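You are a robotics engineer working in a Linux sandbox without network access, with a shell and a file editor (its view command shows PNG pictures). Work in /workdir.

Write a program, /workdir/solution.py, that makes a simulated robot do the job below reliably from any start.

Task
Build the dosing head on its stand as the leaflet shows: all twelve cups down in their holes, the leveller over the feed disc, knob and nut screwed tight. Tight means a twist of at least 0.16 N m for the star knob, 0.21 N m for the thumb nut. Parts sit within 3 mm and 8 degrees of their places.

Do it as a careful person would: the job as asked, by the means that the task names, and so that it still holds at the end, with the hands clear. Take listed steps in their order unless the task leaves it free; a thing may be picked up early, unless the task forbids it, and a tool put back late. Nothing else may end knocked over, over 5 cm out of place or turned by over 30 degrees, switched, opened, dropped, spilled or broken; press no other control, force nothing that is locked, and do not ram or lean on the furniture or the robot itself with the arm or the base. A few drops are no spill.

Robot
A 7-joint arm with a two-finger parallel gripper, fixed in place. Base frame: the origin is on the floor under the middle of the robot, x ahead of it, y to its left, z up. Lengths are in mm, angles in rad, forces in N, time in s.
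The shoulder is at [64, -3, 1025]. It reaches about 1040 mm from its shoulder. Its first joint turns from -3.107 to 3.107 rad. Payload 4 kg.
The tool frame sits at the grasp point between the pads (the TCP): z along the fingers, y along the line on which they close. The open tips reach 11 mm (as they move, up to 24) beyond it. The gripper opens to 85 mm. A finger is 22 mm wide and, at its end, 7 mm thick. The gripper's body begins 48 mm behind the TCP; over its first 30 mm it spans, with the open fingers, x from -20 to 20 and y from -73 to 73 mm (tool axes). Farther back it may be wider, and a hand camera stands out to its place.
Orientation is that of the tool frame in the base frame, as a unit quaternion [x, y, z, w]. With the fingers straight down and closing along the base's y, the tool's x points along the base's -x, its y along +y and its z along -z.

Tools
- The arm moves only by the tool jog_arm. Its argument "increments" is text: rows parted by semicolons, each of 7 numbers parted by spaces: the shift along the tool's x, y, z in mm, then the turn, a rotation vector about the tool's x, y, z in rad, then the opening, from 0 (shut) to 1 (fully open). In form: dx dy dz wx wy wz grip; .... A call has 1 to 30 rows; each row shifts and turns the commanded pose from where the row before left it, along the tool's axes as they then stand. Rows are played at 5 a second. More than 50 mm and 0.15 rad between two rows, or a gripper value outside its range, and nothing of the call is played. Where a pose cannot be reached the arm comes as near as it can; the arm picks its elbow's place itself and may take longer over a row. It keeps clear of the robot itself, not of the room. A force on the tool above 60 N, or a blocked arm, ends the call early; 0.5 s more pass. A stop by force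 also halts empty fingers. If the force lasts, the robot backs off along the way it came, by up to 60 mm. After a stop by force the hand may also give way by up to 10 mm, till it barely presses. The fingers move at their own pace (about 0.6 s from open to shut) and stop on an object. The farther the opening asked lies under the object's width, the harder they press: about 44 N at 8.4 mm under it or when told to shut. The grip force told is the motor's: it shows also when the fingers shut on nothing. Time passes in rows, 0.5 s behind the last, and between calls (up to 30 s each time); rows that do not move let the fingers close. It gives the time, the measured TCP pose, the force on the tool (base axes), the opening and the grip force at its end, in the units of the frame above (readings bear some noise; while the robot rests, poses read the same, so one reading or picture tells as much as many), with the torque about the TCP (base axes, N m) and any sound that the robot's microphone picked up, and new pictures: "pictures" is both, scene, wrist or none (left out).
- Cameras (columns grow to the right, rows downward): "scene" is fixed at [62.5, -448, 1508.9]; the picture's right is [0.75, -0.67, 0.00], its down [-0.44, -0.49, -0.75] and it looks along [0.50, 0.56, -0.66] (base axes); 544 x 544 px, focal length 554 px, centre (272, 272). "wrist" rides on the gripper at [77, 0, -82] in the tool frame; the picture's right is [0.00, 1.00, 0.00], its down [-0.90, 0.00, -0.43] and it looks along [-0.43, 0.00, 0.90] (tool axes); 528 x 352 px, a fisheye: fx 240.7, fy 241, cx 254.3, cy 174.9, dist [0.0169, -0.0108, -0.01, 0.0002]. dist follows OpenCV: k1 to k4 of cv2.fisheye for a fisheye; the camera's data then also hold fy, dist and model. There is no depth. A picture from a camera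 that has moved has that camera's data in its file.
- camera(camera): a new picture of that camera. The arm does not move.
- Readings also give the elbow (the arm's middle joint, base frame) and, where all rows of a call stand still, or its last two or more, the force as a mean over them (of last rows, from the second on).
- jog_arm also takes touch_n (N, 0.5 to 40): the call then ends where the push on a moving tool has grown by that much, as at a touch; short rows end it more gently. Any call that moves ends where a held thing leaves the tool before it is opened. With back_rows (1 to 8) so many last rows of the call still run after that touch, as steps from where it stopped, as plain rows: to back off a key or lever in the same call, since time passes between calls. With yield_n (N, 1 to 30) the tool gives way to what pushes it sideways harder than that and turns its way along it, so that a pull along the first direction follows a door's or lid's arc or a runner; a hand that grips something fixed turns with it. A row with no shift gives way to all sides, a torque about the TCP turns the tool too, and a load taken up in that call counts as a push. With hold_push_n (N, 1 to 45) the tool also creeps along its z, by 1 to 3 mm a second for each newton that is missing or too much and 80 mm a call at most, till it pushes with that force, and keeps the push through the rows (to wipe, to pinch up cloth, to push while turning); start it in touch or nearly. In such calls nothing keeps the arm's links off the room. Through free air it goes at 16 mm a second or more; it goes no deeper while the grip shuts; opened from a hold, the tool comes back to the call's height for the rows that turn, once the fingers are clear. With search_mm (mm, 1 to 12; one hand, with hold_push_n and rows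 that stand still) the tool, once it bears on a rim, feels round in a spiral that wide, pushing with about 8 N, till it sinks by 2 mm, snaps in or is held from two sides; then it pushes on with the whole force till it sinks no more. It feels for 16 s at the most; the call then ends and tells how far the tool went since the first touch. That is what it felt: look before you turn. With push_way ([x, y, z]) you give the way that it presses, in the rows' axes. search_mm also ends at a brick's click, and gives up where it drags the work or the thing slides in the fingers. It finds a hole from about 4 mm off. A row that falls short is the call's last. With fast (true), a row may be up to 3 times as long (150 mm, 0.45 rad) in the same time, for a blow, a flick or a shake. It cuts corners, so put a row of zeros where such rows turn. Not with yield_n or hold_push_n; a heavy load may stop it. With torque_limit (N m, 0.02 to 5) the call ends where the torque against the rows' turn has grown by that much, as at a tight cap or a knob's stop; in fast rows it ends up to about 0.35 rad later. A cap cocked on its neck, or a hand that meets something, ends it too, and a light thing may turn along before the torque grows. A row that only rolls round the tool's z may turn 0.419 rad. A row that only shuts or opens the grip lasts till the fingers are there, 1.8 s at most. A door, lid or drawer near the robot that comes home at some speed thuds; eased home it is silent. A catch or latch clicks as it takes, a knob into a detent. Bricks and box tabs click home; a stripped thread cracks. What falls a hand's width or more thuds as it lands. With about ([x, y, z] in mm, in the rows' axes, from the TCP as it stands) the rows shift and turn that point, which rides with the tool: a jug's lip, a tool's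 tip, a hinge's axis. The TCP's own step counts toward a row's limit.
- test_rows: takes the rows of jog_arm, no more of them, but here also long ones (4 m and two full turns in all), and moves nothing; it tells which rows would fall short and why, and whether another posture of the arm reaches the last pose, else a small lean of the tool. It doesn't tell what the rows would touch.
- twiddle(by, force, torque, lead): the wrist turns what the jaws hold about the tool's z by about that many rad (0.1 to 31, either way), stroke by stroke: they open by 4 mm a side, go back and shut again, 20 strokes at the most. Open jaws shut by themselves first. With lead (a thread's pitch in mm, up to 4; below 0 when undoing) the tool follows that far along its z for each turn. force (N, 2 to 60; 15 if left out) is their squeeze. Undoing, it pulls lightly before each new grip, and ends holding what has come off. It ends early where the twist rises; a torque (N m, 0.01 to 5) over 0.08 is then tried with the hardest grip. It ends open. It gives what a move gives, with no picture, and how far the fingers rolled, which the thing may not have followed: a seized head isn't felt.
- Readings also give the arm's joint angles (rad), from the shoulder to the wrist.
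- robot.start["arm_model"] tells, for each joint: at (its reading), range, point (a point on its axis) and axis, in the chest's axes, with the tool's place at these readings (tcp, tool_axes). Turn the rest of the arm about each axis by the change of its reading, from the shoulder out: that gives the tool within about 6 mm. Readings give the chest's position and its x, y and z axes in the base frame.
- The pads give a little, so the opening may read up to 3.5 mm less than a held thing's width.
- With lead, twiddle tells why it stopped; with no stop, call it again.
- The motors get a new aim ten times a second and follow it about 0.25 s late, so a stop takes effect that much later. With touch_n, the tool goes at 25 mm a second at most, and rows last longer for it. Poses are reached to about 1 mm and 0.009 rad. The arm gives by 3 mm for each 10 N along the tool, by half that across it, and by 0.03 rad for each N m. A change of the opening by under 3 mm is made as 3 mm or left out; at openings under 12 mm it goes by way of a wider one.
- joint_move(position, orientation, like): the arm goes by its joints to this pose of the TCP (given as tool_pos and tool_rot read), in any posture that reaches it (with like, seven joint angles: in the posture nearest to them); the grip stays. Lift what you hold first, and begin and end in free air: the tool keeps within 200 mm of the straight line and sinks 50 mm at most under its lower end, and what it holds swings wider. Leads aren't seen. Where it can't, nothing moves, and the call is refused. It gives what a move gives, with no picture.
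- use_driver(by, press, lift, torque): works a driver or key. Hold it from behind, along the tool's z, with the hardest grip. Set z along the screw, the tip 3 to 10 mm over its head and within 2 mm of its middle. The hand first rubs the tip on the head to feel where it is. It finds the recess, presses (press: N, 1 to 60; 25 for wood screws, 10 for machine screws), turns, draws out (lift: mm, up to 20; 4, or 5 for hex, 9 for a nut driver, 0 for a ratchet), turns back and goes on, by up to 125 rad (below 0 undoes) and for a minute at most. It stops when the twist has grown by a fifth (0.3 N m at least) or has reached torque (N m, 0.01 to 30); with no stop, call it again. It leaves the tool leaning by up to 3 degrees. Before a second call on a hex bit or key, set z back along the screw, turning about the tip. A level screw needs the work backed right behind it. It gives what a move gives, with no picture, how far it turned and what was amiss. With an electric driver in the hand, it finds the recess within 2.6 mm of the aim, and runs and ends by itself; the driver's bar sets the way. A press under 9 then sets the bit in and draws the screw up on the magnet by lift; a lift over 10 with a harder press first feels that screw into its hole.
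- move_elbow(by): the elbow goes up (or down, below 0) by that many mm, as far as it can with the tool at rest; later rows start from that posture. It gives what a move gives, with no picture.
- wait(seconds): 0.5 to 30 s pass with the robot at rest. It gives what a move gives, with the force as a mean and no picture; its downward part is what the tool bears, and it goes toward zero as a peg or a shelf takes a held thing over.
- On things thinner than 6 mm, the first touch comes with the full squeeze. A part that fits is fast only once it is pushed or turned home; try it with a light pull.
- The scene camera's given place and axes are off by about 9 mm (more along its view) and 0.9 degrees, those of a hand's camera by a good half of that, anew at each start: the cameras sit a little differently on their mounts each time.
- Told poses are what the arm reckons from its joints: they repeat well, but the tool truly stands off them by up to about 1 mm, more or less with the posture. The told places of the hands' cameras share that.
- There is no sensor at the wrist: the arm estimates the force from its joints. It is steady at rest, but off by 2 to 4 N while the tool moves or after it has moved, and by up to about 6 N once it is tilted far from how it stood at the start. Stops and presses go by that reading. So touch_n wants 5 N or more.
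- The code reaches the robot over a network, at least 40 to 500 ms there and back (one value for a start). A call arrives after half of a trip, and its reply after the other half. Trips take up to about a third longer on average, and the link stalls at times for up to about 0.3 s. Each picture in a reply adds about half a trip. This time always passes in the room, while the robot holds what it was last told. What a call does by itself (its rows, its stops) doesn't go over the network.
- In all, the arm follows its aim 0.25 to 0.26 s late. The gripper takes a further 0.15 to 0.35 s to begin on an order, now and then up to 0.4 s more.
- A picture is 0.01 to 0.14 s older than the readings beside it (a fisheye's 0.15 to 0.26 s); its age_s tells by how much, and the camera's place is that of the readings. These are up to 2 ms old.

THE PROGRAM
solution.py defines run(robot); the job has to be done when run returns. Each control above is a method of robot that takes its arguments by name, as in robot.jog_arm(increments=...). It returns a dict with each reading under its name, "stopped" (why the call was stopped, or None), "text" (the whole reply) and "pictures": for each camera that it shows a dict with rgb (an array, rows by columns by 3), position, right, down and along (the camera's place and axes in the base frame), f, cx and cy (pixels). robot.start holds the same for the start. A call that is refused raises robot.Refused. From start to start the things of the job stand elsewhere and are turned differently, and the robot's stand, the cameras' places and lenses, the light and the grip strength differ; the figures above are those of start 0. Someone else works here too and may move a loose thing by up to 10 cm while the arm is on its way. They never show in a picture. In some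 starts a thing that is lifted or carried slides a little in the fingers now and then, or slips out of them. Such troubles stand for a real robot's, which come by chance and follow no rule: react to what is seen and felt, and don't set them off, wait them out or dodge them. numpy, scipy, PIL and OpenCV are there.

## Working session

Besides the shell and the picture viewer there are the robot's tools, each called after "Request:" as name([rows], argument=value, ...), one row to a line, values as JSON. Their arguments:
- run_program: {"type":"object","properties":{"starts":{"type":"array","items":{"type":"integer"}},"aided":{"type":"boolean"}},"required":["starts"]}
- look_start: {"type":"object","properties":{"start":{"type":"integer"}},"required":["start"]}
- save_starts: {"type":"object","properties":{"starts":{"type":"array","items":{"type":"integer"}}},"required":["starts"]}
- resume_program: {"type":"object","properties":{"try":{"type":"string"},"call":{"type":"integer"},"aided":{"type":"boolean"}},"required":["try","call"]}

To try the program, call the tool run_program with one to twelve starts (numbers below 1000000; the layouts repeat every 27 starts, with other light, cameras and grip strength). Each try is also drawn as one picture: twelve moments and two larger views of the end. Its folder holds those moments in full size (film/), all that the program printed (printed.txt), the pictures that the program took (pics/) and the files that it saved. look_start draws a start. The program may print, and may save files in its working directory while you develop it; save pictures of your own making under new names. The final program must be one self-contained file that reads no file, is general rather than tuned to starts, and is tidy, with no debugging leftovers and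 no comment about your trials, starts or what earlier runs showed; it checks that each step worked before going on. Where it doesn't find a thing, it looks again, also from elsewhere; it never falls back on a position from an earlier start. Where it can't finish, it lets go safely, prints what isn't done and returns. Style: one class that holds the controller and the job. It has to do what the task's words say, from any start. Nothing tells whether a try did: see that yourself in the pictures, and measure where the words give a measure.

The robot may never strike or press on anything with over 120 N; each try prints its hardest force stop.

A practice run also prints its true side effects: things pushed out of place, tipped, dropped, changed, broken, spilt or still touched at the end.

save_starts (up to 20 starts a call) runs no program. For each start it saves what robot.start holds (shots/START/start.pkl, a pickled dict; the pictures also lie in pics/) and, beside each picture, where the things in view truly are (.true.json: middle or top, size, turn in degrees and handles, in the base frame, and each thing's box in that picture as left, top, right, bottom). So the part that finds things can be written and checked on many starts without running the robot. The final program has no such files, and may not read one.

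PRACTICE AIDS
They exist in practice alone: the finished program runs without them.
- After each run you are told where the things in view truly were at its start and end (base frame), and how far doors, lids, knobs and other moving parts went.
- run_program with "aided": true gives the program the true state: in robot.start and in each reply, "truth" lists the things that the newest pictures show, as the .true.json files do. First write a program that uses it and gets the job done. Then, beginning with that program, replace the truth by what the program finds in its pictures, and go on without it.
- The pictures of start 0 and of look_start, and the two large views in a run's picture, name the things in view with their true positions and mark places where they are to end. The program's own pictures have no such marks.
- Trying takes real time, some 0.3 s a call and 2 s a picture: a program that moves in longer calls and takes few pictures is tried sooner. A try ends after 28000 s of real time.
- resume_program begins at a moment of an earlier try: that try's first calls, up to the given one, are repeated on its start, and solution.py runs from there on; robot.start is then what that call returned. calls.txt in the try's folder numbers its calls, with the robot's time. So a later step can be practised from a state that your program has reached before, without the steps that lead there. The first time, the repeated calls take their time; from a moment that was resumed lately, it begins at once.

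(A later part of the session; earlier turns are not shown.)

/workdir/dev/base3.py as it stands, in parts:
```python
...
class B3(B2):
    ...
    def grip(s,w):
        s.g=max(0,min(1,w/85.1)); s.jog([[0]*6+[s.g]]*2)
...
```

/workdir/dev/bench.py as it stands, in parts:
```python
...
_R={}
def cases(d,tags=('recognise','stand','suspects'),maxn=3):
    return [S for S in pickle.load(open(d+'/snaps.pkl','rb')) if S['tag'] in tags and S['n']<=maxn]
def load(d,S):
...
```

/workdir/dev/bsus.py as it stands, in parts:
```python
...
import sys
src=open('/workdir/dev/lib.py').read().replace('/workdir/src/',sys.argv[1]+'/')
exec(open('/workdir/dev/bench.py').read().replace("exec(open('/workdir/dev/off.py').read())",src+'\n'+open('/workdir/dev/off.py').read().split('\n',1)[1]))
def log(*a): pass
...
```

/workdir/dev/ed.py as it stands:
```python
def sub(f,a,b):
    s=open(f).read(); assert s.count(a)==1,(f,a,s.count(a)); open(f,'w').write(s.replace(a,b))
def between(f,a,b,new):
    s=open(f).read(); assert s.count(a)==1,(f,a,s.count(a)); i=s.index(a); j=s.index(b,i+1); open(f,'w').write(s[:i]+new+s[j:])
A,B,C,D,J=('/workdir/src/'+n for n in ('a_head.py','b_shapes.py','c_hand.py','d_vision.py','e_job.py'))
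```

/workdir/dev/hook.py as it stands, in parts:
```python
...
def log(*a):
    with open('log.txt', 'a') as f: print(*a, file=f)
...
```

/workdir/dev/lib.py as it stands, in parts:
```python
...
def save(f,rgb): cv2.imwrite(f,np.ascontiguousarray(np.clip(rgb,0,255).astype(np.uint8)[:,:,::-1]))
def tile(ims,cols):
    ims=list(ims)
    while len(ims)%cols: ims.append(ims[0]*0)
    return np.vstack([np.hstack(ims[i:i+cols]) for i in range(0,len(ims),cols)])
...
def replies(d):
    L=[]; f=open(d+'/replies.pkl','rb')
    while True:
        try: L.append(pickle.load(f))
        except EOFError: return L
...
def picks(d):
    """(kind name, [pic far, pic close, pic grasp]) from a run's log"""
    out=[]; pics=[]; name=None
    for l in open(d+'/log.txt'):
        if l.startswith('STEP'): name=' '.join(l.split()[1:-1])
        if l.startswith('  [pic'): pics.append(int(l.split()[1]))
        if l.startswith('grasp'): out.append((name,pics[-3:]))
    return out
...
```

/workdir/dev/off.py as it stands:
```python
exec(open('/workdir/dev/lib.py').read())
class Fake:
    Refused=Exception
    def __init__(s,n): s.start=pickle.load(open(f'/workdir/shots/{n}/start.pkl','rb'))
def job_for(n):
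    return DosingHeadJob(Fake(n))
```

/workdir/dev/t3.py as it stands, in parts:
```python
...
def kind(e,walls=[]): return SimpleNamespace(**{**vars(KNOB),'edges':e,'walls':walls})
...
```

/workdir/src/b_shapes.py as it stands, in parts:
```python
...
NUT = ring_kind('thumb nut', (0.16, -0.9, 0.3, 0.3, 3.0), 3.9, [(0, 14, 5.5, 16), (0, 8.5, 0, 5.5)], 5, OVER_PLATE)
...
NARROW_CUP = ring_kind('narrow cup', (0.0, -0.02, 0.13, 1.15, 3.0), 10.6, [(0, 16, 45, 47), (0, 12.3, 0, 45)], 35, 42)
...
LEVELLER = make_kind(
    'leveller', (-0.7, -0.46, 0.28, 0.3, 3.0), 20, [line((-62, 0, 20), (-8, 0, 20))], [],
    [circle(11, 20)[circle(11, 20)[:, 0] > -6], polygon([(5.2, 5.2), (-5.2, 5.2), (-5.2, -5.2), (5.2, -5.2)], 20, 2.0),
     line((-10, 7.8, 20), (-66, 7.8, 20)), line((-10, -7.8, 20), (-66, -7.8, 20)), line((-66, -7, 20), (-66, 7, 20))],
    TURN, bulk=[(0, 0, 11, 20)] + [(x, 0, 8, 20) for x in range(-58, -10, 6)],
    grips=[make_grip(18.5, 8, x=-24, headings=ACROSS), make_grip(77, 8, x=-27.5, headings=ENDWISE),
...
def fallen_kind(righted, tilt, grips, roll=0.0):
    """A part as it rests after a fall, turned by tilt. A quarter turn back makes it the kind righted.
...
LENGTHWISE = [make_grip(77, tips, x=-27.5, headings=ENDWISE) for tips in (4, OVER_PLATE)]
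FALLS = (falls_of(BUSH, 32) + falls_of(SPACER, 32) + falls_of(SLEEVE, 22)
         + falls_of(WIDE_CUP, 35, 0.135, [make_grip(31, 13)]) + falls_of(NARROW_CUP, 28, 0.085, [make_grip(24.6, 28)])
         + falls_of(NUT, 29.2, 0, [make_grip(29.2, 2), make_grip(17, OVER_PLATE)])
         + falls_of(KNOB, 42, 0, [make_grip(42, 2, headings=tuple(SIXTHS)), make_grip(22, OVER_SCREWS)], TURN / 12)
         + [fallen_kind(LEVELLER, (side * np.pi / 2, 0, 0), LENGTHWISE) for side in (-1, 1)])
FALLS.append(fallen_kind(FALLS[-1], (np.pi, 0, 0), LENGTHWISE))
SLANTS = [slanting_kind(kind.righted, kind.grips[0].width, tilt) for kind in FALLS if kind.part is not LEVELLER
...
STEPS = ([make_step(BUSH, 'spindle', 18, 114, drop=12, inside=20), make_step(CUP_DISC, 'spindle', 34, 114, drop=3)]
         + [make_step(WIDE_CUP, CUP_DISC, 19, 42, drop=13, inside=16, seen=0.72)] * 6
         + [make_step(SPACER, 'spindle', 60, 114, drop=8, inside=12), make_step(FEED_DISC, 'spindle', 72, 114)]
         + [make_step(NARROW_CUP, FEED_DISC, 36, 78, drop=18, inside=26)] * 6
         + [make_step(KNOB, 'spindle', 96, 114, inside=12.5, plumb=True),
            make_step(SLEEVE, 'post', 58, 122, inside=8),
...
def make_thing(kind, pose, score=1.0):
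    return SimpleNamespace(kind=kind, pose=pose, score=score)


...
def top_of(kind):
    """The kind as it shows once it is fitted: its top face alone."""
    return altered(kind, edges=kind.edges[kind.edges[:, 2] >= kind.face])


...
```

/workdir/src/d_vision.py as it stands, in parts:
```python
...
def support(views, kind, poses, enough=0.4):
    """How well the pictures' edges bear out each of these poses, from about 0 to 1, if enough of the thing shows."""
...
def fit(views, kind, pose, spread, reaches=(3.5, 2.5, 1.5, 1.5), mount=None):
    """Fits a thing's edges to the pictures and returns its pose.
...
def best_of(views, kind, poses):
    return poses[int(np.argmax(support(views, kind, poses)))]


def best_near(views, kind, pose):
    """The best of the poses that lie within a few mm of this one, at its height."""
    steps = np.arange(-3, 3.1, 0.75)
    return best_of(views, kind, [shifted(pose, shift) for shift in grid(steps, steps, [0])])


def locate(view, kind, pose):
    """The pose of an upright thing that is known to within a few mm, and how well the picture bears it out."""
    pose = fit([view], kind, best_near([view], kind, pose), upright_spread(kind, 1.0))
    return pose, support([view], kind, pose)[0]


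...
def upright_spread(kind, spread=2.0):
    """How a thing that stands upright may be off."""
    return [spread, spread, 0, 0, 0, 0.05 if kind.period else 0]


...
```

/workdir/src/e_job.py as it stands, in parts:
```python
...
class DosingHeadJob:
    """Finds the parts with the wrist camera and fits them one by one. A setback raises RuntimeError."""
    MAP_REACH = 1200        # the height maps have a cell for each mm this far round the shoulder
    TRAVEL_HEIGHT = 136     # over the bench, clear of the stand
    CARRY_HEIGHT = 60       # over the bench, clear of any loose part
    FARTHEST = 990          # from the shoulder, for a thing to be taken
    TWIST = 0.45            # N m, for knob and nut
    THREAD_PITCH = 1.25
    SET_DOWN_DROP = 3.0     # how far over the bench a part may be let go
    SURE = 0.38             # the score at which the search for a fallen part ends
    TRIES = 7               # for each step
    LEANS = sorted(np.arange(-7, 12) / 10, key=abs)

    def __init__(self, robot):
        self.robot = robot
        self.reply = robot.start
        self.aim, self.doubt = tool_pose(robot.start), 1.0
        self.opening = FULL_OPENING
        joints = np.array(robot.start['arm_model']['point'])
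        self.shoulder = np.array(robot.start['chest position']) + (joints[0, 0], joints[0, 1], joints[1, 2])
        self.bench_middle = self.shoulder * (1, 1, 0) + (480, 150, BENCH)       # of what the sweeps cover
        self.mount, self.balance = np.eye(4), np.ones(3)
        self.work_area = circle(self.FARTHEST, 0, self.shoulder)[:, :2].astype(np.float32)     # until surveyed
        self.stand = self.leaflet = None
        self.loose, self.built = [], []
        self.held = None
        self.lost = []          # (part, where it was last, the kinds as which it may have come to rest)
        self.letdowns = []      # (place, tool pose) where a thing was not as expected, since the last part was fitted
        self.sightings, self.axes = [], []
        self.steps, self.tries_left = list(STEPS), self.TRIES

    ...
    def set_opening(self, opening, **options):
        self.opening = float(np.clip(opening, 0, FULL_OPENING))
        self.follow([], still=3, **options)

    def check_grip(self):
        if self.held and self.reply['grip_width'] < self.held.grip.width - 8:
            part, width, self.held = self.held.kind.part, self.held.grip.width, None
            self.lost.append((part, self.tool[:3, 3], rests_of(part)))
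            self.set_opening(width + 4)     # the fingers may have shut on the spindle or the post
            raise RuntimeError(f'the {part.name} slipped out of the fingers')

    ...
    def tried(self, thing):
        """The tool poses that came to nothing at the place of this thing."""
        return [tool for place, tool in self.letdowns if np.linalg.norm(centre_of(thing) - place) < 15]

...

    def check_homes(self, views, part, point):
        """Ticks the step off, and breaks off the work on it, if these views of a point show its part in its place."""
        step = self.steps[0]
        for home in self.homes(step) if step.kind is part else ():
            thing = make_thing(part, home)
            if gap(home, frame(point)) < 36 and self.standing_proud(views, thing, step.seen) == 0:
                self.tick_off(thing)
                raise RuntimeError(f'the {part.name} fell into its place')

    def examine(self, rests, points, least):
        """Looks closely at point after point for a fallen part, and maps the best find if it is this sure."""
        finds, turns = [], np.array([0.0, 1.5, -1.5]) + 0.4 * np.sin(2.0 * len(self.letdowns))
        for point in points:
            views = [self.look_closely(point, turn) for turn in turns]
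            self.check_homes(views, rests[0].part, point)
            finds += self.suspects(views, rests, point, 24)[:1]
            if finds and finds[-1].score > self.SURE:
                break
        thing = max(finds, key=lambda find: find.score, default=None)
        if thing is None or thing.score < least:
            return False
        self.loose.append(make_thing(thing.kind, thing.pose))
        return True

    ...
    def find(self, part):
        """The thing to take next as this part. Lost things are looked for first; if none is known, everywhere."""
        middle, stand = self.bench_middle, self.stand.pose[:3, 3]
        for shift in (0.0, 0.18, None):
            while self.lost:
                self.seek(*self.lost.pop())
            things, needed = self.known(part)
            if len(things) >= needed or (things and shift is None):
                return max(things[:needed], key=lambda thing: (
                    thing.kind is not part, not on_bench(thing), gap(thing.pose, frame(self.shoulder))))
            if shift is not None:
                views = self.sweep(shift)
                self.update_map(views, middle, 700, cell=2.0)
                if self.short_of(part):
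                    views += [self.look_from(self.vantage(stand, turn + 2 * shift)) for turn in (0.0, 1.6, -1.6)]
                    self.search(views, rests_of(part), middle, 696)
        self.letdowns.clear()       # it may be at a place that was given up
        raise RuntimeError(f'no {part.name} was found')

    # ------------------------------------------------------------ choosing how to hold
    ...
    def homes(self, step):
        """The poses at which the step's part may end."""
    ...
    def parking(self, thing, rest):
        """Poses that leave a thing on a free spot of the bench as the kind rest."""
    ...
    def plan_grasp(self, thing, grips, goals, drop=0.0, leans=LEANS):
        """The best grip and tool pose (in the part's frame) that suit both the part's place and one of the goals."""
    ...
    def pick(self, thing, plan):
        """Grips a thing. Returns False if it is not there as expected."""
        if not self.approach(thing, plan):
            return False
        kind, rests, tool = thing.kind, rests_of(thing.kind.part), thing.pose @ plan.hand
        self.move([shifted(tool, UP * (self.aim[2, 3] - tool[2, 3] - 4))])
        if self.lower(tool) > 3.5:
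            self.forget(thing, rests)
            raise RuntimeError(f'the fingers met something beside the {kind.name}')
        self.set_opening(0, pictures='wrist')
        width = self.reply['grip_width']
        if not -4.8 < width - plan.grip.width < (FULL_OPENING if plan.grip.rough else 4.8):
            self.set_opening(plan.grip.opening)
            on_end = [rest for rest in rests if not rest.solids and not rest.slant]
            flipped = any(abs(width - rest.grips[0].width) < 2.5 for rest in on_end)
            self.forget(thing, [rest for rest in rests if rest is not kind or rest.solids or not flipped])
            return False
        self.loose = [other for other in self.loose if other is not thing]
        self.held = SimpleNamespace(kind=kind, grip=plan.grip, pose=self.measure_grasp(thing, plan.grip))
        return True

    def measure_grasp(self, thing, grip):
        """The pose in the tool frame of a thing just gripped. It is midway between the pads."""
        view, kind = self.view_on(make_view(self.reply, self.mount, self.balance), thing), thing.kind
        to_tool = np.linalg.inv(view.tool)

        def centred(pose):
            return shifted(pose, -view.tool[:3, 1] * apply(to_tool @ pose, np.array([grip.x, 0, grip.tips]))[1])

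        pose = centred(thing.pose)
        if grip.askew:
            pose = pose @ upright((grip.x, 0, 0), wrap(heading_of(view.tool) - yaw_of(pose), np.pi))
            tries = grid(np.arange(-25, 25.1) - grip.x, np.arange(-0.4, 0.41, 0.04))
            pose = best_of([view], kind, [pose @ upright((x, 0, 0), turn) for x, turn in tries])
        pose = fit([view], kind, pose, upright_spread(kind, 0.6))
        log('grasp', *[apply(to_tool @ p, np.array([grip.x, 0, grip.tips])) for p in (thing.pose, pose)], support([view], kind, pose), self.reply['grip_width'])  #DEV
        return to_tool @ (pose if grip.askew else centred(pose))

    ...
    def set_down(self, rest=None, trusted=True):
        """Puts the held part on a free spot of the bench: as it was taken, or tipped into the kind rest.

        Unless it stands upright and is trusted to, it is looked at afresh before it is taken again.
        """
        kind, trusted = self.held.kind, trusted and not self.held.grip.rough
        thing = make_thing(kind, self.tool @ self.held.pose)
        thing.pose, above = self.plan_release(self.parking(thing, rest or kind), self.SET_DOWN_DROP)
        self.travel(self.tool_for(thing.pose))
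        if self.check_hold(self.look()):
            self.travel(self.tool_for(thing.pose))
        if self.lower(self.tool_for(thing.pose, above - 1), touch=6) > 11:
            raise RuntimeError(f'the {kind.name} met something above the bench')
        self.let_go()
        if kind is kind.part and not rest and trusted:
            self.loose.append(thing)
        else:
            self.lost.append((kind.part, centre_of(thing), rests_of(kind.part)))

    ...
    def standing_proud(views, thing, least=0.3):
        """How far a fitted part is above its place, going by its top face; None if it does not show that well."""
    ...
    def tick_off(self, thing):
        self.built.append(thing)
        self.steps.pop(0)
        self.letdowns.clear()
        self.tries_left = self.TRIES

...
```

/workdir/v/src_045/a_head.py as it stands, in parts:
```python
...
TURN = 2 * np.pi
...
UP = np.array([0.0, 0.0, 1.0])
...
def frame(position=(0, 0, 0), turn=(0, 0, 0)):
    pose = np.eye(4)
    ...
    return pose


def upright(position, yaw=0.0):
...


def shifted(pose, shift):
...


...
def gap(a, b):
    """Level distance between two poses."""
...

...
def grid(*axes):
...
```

```bash
cd /workdir && f() { awk "/^STEP $2/{p=1} /^STEP $3/{p=0} p" runs/046_start$1/log.txt | grep -v '^seen' | cut -c1-${5:-200} | head -$4; }; echo == 61; f 61 leveller xx 90 | sed -n '/release \[ 547.2/,$p' | head -22; echo == 74; grep -B16 "narrow cup fell" runs/046_start74/log.txt | grep -v '^seen' | cut -c1-260 | grep -v '\[pic'; grep -B30 "narrow cup fell" runs/046_start74/log.txt | grep -m1 -A6 DROPPED | cut -c1-260; echo == 69; grep -m1 -B8 "forget leveller" runs/046_start69/log.txt | cut -c1-160;  timeout 100 python3 - <<'EOF'
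exec(open('/workdir/dev/bench.py').read())
import re
d='/workdir/runs/046_start69'; L=replies(d)
txt=open(d+'/log.txt').read().split('forget leveller')[0]
n=int(re.findall(r'\[pic (\d+)',txt)[-1])
vs=[P(d,k,np.eye(4),L) for k in (n-2,n-1,n)]
print([v.reply['grip_width'] for v in vs])
d='/workdir/runs/046_start74'; L=replies(d)
vs+=[P(d,k,np.eye(4),L) for k in (103,104,105)]
save('/tmp/a.png',tile([v.image for v in vs],3))
EOF
```

```text
== 61
release [ 547.2 -188.8  740. ] 0.1 0.0
  [pic 177 call 773]
hold [0.73] 0.72 [-0.   -0.02  0.07] 0.7 [ 0.44 -1.65  2.17] [ 0.06 -0.03]  -1.02 
  [pic 178 call 780]
  [pic 179 call 785]
  [pic 180 call 790]
suspects 24 [('toppled leveller', [547.0, -189.0, 740.0], 0.48, (0.4, 0.05, 0.68)), ('toppled leveller', [515.0, -206.0, 740.0], 0.18, (0.15, 0.02, 0.26))] 
plan toppled leveller 15.8 (-0.64, 77, 4)
  [pic 181 call 795]
  [pic 182 call 798]
sure toppled leveller 0.89
  [pic 183 call 801]
grasp [ 6.66  0.44 14.79] [ 7.78  0.11 13.84] [0.86] 78.0
release [ 608.1 -178.7  750. ] 103.2 7.2
SETBACK the toppled leveller cannot be put down as it is held 
STEP leveller 1585.0
release [ 511.6 -146.2  740. ] 0.1 0.0
  [pic 184 call 805]
hold [0.56] 0.61 [-0.01 -0.   -0.44] 0.76 [-1.72  0.39 -1.59] [-0.11 -0.04]  0.2 
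  [pic 185 call 812]
  [pic 186 call 817]
  [pic 187 call 822]
== 74
suspects 264 [('slanting narrow cup', [716.0, 107.0, 783.0], 0.33, (0.09, 0.05, 0.36)), ('slanting narrow cup', [690.0, 103.0, 740.0], 0.18, (0.12, 0.07, 0.16)), ('slanting narrow cup', [699.0, 114.0, 817.0], 0.17, (0.12, 0.04, 0.15))] true-believed [1.2 2.2 0
proud [-1.  0.  0.  0.] 0.44 0.44 0.47
suspects 24 [('slanting narrow cup', [721.0, 108.0, 778.0], 0.17, (0.11, 0.05, 0.21)), ('slanting narrow cup', [712.0, 112.0, 807.0], 0.16, (0.11, 0.02, 0.14)), ('toppled narrow cup', [687.0, 78.0, 818.0], 0.11, (0.1, 0.04, 0.12))] true-believed [-3.6  0.8  4.
proud [0. 0. 1. 0.] 0.41 0.41 0.47
suspects 24 [('slanting narrow cup', [722.0, 111.0, 783.0], 0.24, (0.1, 0.03, 0.25)), ('slanting narrow cup', [698.0, 114.0, 816.0], 0.16, (0.11, 0.01, 0.15)), ('slanting narrow cup', [715.0, 109.0, 740.0], 0.14, (0.14, 0.03, 0.24))] true-believed [-5.4 -2.3  
proud [-1.  0.  0.  0.] 0.48 0.48 0.47
SETBACK the narrow cup fell into its place 
DROPPED at 7.1 [ 1.08 -1.43  0.  ]
SETBACK the narrow cup slipped out of the fingers 
STEP narrow cup 627.0
  [pic 91 call 405]
  [pic 92 call 409]
  [pic 93 call 413]
proud [ 0.  0. -3.  0.] 0.42 0.42 0.47
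== 69
  [pic 250 call 1089]
seen [('leveller', [677.2, 194.6], 0.53)]
plan leveller 7.4 (0.0, 18.5, 8)
  [pic 251 call 1093]
seen [('leveller', [676.8, 194.7], 0.46)]
  [pic 252 call 1096]
sure leveller 0.71
  [pic 253 call 1099]
forget leveller [676. 195.]
[32.9, 32.9, 6.0]
```

View /tmp/a.png

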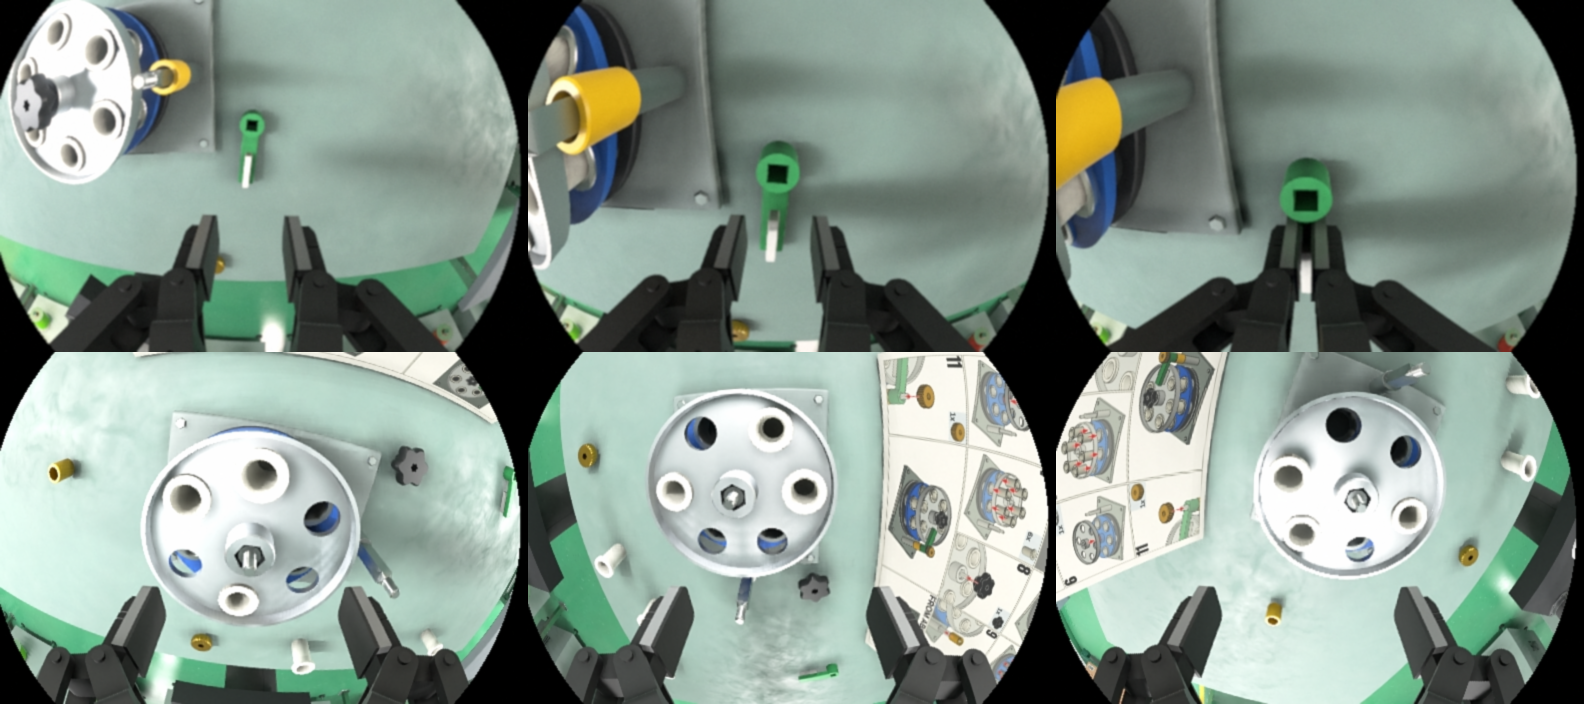

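```bash
cd /workdir && timeout 200 python3 - <<'EOF'
exec(open('/workdir/dev/bench.py').read())
import re,collections
G=collections.defaultdict(list)
for f in glob.glob('runs/04[0-6]*/log.txt'):
    for l in open(f):
        if l.startswith('STEP'): k=' '.join(l.split()[1:-1])
        m=re.match(r'proud \[(.*)\] (\S+) (\S+)( 0.3)?$',l)
        if m: G[k].append((float(m[3]),float(m[2]),float(m[1].split()[2])))
for k,v in G.items(): v.sort(); print(k,len(v),v[:5],'p5 %.2f'%v[len(v)//20][0])
def sp(views,thing,wide):
    moves=grid(np.arange(-wide,wide+.1),np.arange(-wide,wide+.1),np.arange(-3,30.1))
    moves=moves[abs(moves[:,:2]).max(1)<=1+np.maximum(0,moves[:,2]-2)/4]
    sc=support(views,top_of(thing.kind),[shifted(thing.pose,m) for m in moves])-0.03*np.minimum(abs(moves[:,:2]),1).sum(1)
    return moves[sc.argmax()].tolist(),sc.max().round(2),sc[moves[:,2]<=3].max().round(2)
d='runs/046_start74'
for S in cases(d):
    if S['pic'] in (93,99,102,105):
        job,vs,part,T=load(d,S); h=min(job.homes(job.steps[0]),key=lambda h:gap(h,frame((717,110,0))))
        th=make_thing(part,h); print(sp(vs,th,3),[sp([v],th,1) for v in vs],[sp([v],th,3) for v in vs])
EOF
```

```text
wide cup 168 [(0.85, 0.85, -1.0), (0.85, 0.85, 0.0), (0.86, 0.86, -2.0), (0.86, 0.86, -1.0), (0.86, 0.86, 0.0)] p5 0.87
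narrow cup 159 [(0.38, 0.51, 10.0), (0.4, 0.4, -1.0), (0.55, 0.55, 0.0), (0.57, 0.57, 0.0), (0.58, 0.58, 1.0)] p5 0.59
star knob 30 [(0.48, 0.48, 0.0), (0.49, 0.49, 0.0), (0.5, 0.5, 0.0), (0.5, 0.5, 0.0), (0.5, 0.5, 1.0)] p5 0.49
thrust bush 20 [(0.39, 0.42, 6.0), (0.44, 0.44, 6.0), (0.44, 0.45, 4.0), (0.46, 0.46, -3.0), (0.46, 0.49, 5.0)] p5 0.44
cup disc 17 [(0.81, 0.81, -1.0), (0.82, 0.82, 0.0), (0.83, 0.83, -1.0), (0.83, 0.83, 0.0), (0.83, 0.83, 0.0)] p5 0.81
dose spacer 17 [(0.62, 0.62, -2.0), (0.63, 0.63, -3.0), (0.63, 0.63, 0.0), (0.63, 0.63, 1.0), (0.64, 0.64, -2.0)] p5 0.62
feed disc 21 [(0.79, 0.79, 0.0), (0.83, 0.83, 0.0), (0.84, 0.84, 0.0), (0.84, 0.84, 0.0), (0.84, 0.84, 0.0)] p5 0.83
post sleeve 17 [(0.69, 0.69, 2.0), (0.7, 0.7, 1.0), (0.74, 0.74, 0.0), (0.74, 0.74, 0.0), (0.76, 0.76, 0.0)] p5 0.69
leveller 23 [(0.19, 0.23, 7.0), (0.22, 0.22, 1.0), (0.22, 0.22, 1.0), (0.23, 0.23, 2.0), (0.62, 0.62, 2.0)] p5 0.22
thumb nut 27 [(0.25, 0.74, 10.0), (0.35, 0.81, 10.0), (0.64, 0.64, 3.0), (0.64, 0.66, 5.0), (0.65, 0.65, 0.0)] p5 0.35
([-2.0, 3.0, 10.0], np.float64(0.5), np.float64(0.42)) [([0.0, -1.0, 4.0], np.float64(0.41), np.float64(0.41)), ([-1.0, 1.0, -1.0], np.float64(0.5), np.float64(0.5)), ([0.0, 0.0, -2.0], np.float64(0.45), np.float64(0.45))] [([0.0, -3.0, 12.0], np.float64(0.49), np.float64(0.41)), ([-2.0, 3.0, 10.0], np.float64(0.65), np.float64(0.5)), ([0.0, 0.0, -2.0], np.float64(0.45), np.float64(0.45))]
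([-2.0, 3.0, 10.0], np.float64(0.5), np.float64(0.44)) [([0.0, -1.0, 1.0], np.float64(0.39), np.float64(0.39)), ([-1.0, 1.0, 4.0], np.float64(0.59), np.float64(0.59)), ([-1.0, 0.0, -2.0], np.float64(0.41), np.float64(0.41))] [([1.0, -3.0, 10.0], np.float64(0.44), np.float64(0.39)), ([-2.0, 3.0, 10.0], np.float64(0.75), np.float64(0.59)), ([-1.0, 0.0, -2.0], np.float64(0.41), np.float64(0.41))]
([-2.0, 3.0, 10.0], np.float64(0.45), np.float64(0.41)) [([0.0, -1.0, 26.0], np.float64(0.36), np.float64(0.36)), ([0.0, 0.0, 2.0], np.float64(0.51), np.float64(0.51)), ([-1.0, 0.0, -1.0], np.float64(0.48), np.float64(0.48))] [([0.0, -3.0, 10.0], np.float64(0.42), np.float64(0.36)), ([-3.0, 3.0, 10.0], np.float64(0.66), np.float64(0.51)), ([-1.0, 0.0, -1.0], np.float64(0.48), np.float64(0.48))]
```

```bash
cd /workdir && grep -l "\] 0.4 0.4 0.3$\|\] 0.4 0.4$" runs/04[0-6]*/log.txt; grep -h -B9 -A3 "\] 0.4 0.4 0.3$\|\] 0.4 0.4$" runs/04[0-6]*/log.txt | grep -v '\[pic' | cut -c1-170 | head -30; python3 - <<'EOF'
import re,glob
v=[]
for f in glob.glob('/workdir/runs/0[23]*/log.txt'):
    k=''
    for l in open(f):
        if l.startswith('STEP'): k=' '.join(l.split()[1:-1])
        m=re.match(r'proud \[(.*)\] (\S+) (\S+)$',l)
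        if m and k=='narrow cup': v.append((float(m[3]),float(m[2]),float(m[1].split()[2]),f.split('/')[-2]))
v.sort(); print(len(v),v[:12])
EOF
```

```text
runs/042_start2714/log.txt
grasp [ 0.58 -0.52 23.6 ] [ 0.33 -0.41 23.6 ] [0.71] 31.5
release [691.   63.9 776. ] 6.9 17.1
hold [0.42] 0.47 [-0.    0.02  0.97] 0.57 [ 2.95 -1.33 -7.16] [-0.17  0.06]  -0.4 
disc [664.77 109.28] 89.9 [0.65]
entry [-0.91  0.68 45.37]
lowered 17.4 17.1
proud [ 0.  1. -1.  0.] 0.4 0.4
STEP narrow cup 606.0
plan narrow cup 8.5 (0.0, 32, 35)Traceback (most recent call last):
  File "<stdin>", line 8, in <module>
ValueError: could not convert string to float: 'tilt'
```

```bash
cd /workdir && cp -r src v/src_046 && python3 - <<'EOF'
exec(open('dev/ed.py').read())
between(J,"    def check_homes(","    def examine(",'''    def check_homes(self, views, part, point):
        """Sees whether these views of a point show a fallen part in its place, or caught just above it.

        In its place it counts as fitted, and the work on it is broken off. Returns whether it is caught.
        """
        step = self.steps[0]
        for home in [home for home in self.homes(step) if step.kind is part and gap(home, frame(point)) < 36]:
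            thing = make_thing(part, home)
            if self.standing_proud(views, thing, step.seen) == 0:
                self.tick_off(thing)
                raise RuntimeError(f'the {part.name} fell into its place')
            if part is NUT or part is NARROW_CUP:       # the thread, or the rim of the wide cup, may hold it up
                thing.pose = best_near(views, top_of(part), shifted(home, 10 * UP))
                log('caught', support(views, top_of(part), thing.pose))  #DEV
                if support(views, top_of(part), thing.pose)[0] > 0.43 and not self.tried(thing):
                    self.loose.append(thing)
                    return True
        return False

''')
sub(J,"            self.check_homes(views, rests[0].part, point)\n","            if self.check_homes(views, rests[0].part, point):\n                return True\n")
sub(B,"drop=18, inside=26)","drop=18, inside=26, seen=0.55)")
# upside-down leveller
sub(B,"FALLS.append(fallen_kind(FALLS[-1], (np.pi, 0, 0), LENGTHWISE))","UPTURNED_LEVELLER = fallen_kind(FALLS[-1], (np.pi, 0, 0), LENGTHWISE)\nFALLS.append(UPTURNED_LEVELLER)")
sub(J,"""            self.set_opening(plan.grip.opening)
            on_end""","""            self.set_opening(plan.grip.opening)
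            if kind is LEVELLER and 3 < width < 10:     # that was its blade
                thing.kind = UPTURNED_LEVELLER
                return False
            on_end""")
# a lying part is squared by the pads
sub(J,"        pose = fit([view], kind, pose, upright_spread(kind, 0.6))\n","        pose = fit([view], kind, pose, [0.6, 0.6, 0, 0, 0, 0] if kind.solids else upright_spread(kind, 0.6))\n")
sub(J,"self.parking(thing, rest or kind), self.SET_DOWN_DROP)","self.parking(thing, rest or kind), 2 * self.SET_DOWN_DROP)")
# limit on the search
sub(J,"    TRIES = 7               # for each step\n","    TRIES = 7               # for each step\n    PATIENCE = 2400         # s, after which a step's part is no longer looked for\n")
sub(J,"self.steps, self.tries_left = list(STEPS), self.TRIES","self.steps, self.tries_left, self.step_began = list(STEPS), self.TRIES, robot.start['clock']")
sub(J,"        self.letdowns.clear()\n        self.tries_left = self.TRIES\n","        self.letdowns.clear()\n        self.tries_left, self.step_began = self.TRIES, self.reply['clock']\n")
sub(J,"""        middle, stand = self.bench_middle, self.stand.pose[:3, 3]
        for shift in (0.0, 0.18, None):
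""","""        middle, stand = self.bench_middle, self.stand.pose[:3, 3]
        for shift in (0.0, 0.18, None):
            if self.reply['clock'] > self.step_began + self.PATIENCE:
                self.tries_left = 0
                raise RuntimeError(f'the search for the {part.name} is given up')
""")
EOF
awk 'length>120 && !/#DEV/' src/*.py; timeout 250 python3 - <<'EOF'
exec(open('/workdir/dev/bench.py').read())
out=[]
def log(*a):
    if a[0]=='caught': out.append(round(float(a[1][0]),2))
    if a[0]=='plan': out.append(a[2:])
def tr(job,vs,part,m):
    try: return job.check_homes(vs,part,m)
    except RuntimeError as e: return 'home'
for d,k in (('runs/046_start74','narrow cup'),('runs/046_start57','thumb nut'),('runs/046_start57','narrow cup'),('runs/045_start62','narrow cup')):
    for S in [S for S in cases(d) if S['reach']==24 and S['rests'][0]==k][:4]:
        job,vs,part,T=load(d,S); out.append(tr(job,vs,part,S['middle']))
    print(d,k,out); out.clear()
for d in sorted(glob.glob('runs/044*')):
    for S in [S for S in cases(d,('before',)) if S['part'] in ('narrow cup','thumb nut')]:
        job,vs,part,T=load(d,S); out.append(tr(job,vs,part,S['home'][:3,3]))
    _R.clear()
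print('negatives',out); out.clear()
d='runs/046_start69'; S=[S for S in cases(d) if S['pic']==249][0]; job,vs,part,T=load(d,S); v=P(d,252,job.mount,_R[d])
ps=[upright((676.5,194.7,740),y) for y in np.arange(0,TURN,.02)]; p=locate(v,LEVELLER,best_of([v],LEVELLER,ps)); print(p[1],locate(v,UPTURNED_LEVELLER,p[0])[1])
th=make_thing(UPTURNED_LEVELLER,p[0]); job.loose.append(th); job.plan_grasp(th,th.kind.grips,job.parking(th,th.kind.righted),3.0); print(out)
EOF
```

```text
runs/046_start74 narrow cup [0.56, True, 0.56, True, 0.53, True]
runs/046_start57 thumb nut [0.81, True, False, 0.8, True, False]
runs/046_start57 narrow cup []
runs/045_start62 narrow cup []
negatives [0.32, False, 0.26, False, 0.09, False, 0.39, False, 0.28, False, 0.08, False, 0.37, False, 0.46, True, 0.08, False, 0.31, False, 0.3, False, 0.11, False, 0.33, False, 0.29, False, 0.04, False, 0.34, False, 0.28, False, 0.05, False]
0.7409798462932117 0.4562545977876214
[(np.float64(9.5), (-0.48, 77, 4))]
```

```bash
cd /workdir && sed -i 's/thing.pose)\[0\] > 0.43 and/thing.pose)[0] > 0.48 and/' src/e_job.py && dev/build.sh final && cp solution.py v/solution_047_final.py && cp -r src v/src_047 && wc -l solution.py && awk 'length>120' solution.py; grep -nEi "log\(|truth|#DEV|open\(|pickle|trial|start [0-9]|\.note" solution.py | grep -v "np.log\|log(red" ; grep -c "^class " solution.py; python3 - <<'EOF'
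import ast,re,collections,pickle,importlib.util
s=open('/workdir/solution.py').read(); t=ast.parse(s)
names=[n.name for n in ast.walk(t) if isinstance(n,(ast.FunctionDef,ast.ClassDef))]+[x.id for n in ast.walk(t) if isinstance(n,ast.Assign) for tg in n.targets for x in ast.walk(tg) if isinstance(x,ast.Name)]
c=collections.Counter(re.findall(r'\w+',s)); print('unused',[n for n in set(names) if c[n]<2])
sp=importlib.util.spec_from_file_location('s','/workdir/solution.py'); m=importlib.util.module_from_spec(sp); sp.loader.exec_module(m)
class R: start=pickle.load(open('/workdir/shots/0/start.pkl','rb')); Refused=Exception
j=m.DosingHeadJob(R); print(j.step_began)
EOF
sed -n 1,22p solution.py; python3 - <<'EOF'
exec(open('/workdir/dev/lib.py').read())
L=replies('/workdir/runs/045_start73')
import collections
# is the clock in every reply that the job keeps?
prev=None; same=collections.Counter(); n=collections.Counter()
for r in L:
    n[r['name']]+=1; same[r['name']]+= r['clock']==prev; prev=r['clock']
print(n,same)
EOF
```

```text
1861 solution.py
1861 solution.py
1
unused ['__init__']
0.0
"""Builds the dosing head on its stand, in the order of the leaflet.

Lengths are in mm and angles in rad. A pose is a 4 x 4 matrix in the base frame; a part's own frame
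lies in the middle of its underside, z along its axis. The hand's attitude is given by a heading (the
side on which its camera stands) and a lean (how far the fingers point towards that side).
"""
import itertools
from types import SimpleNamespace

import cv2
import numpy as np
from scipy.optimize import least_squares
from scipy.spatial.transform import Rotation

TURN = 2 * np.pi
SIXTHS = np.arange(6) * TURN / 6
UP = np.array([0.0, 0.0, 1.0])
FULL_OPENING = 85.0
BENCH = 740.0           # height of the bench's top
HOLE_PITCH = 52.0       # from a disc's middle to its holes
POST_OFFSET = 97.0      # from the spindle to the side post

Counter({'jog_arm': 397, 'wait': 118, 'camera': 118, 'twiddle': 8, 'joint_move': 1}) Counter({'camera': 118, 'joint_move': 0, 'jog_arm': 0, 'wait': 0, 'twiddle': 0})
```

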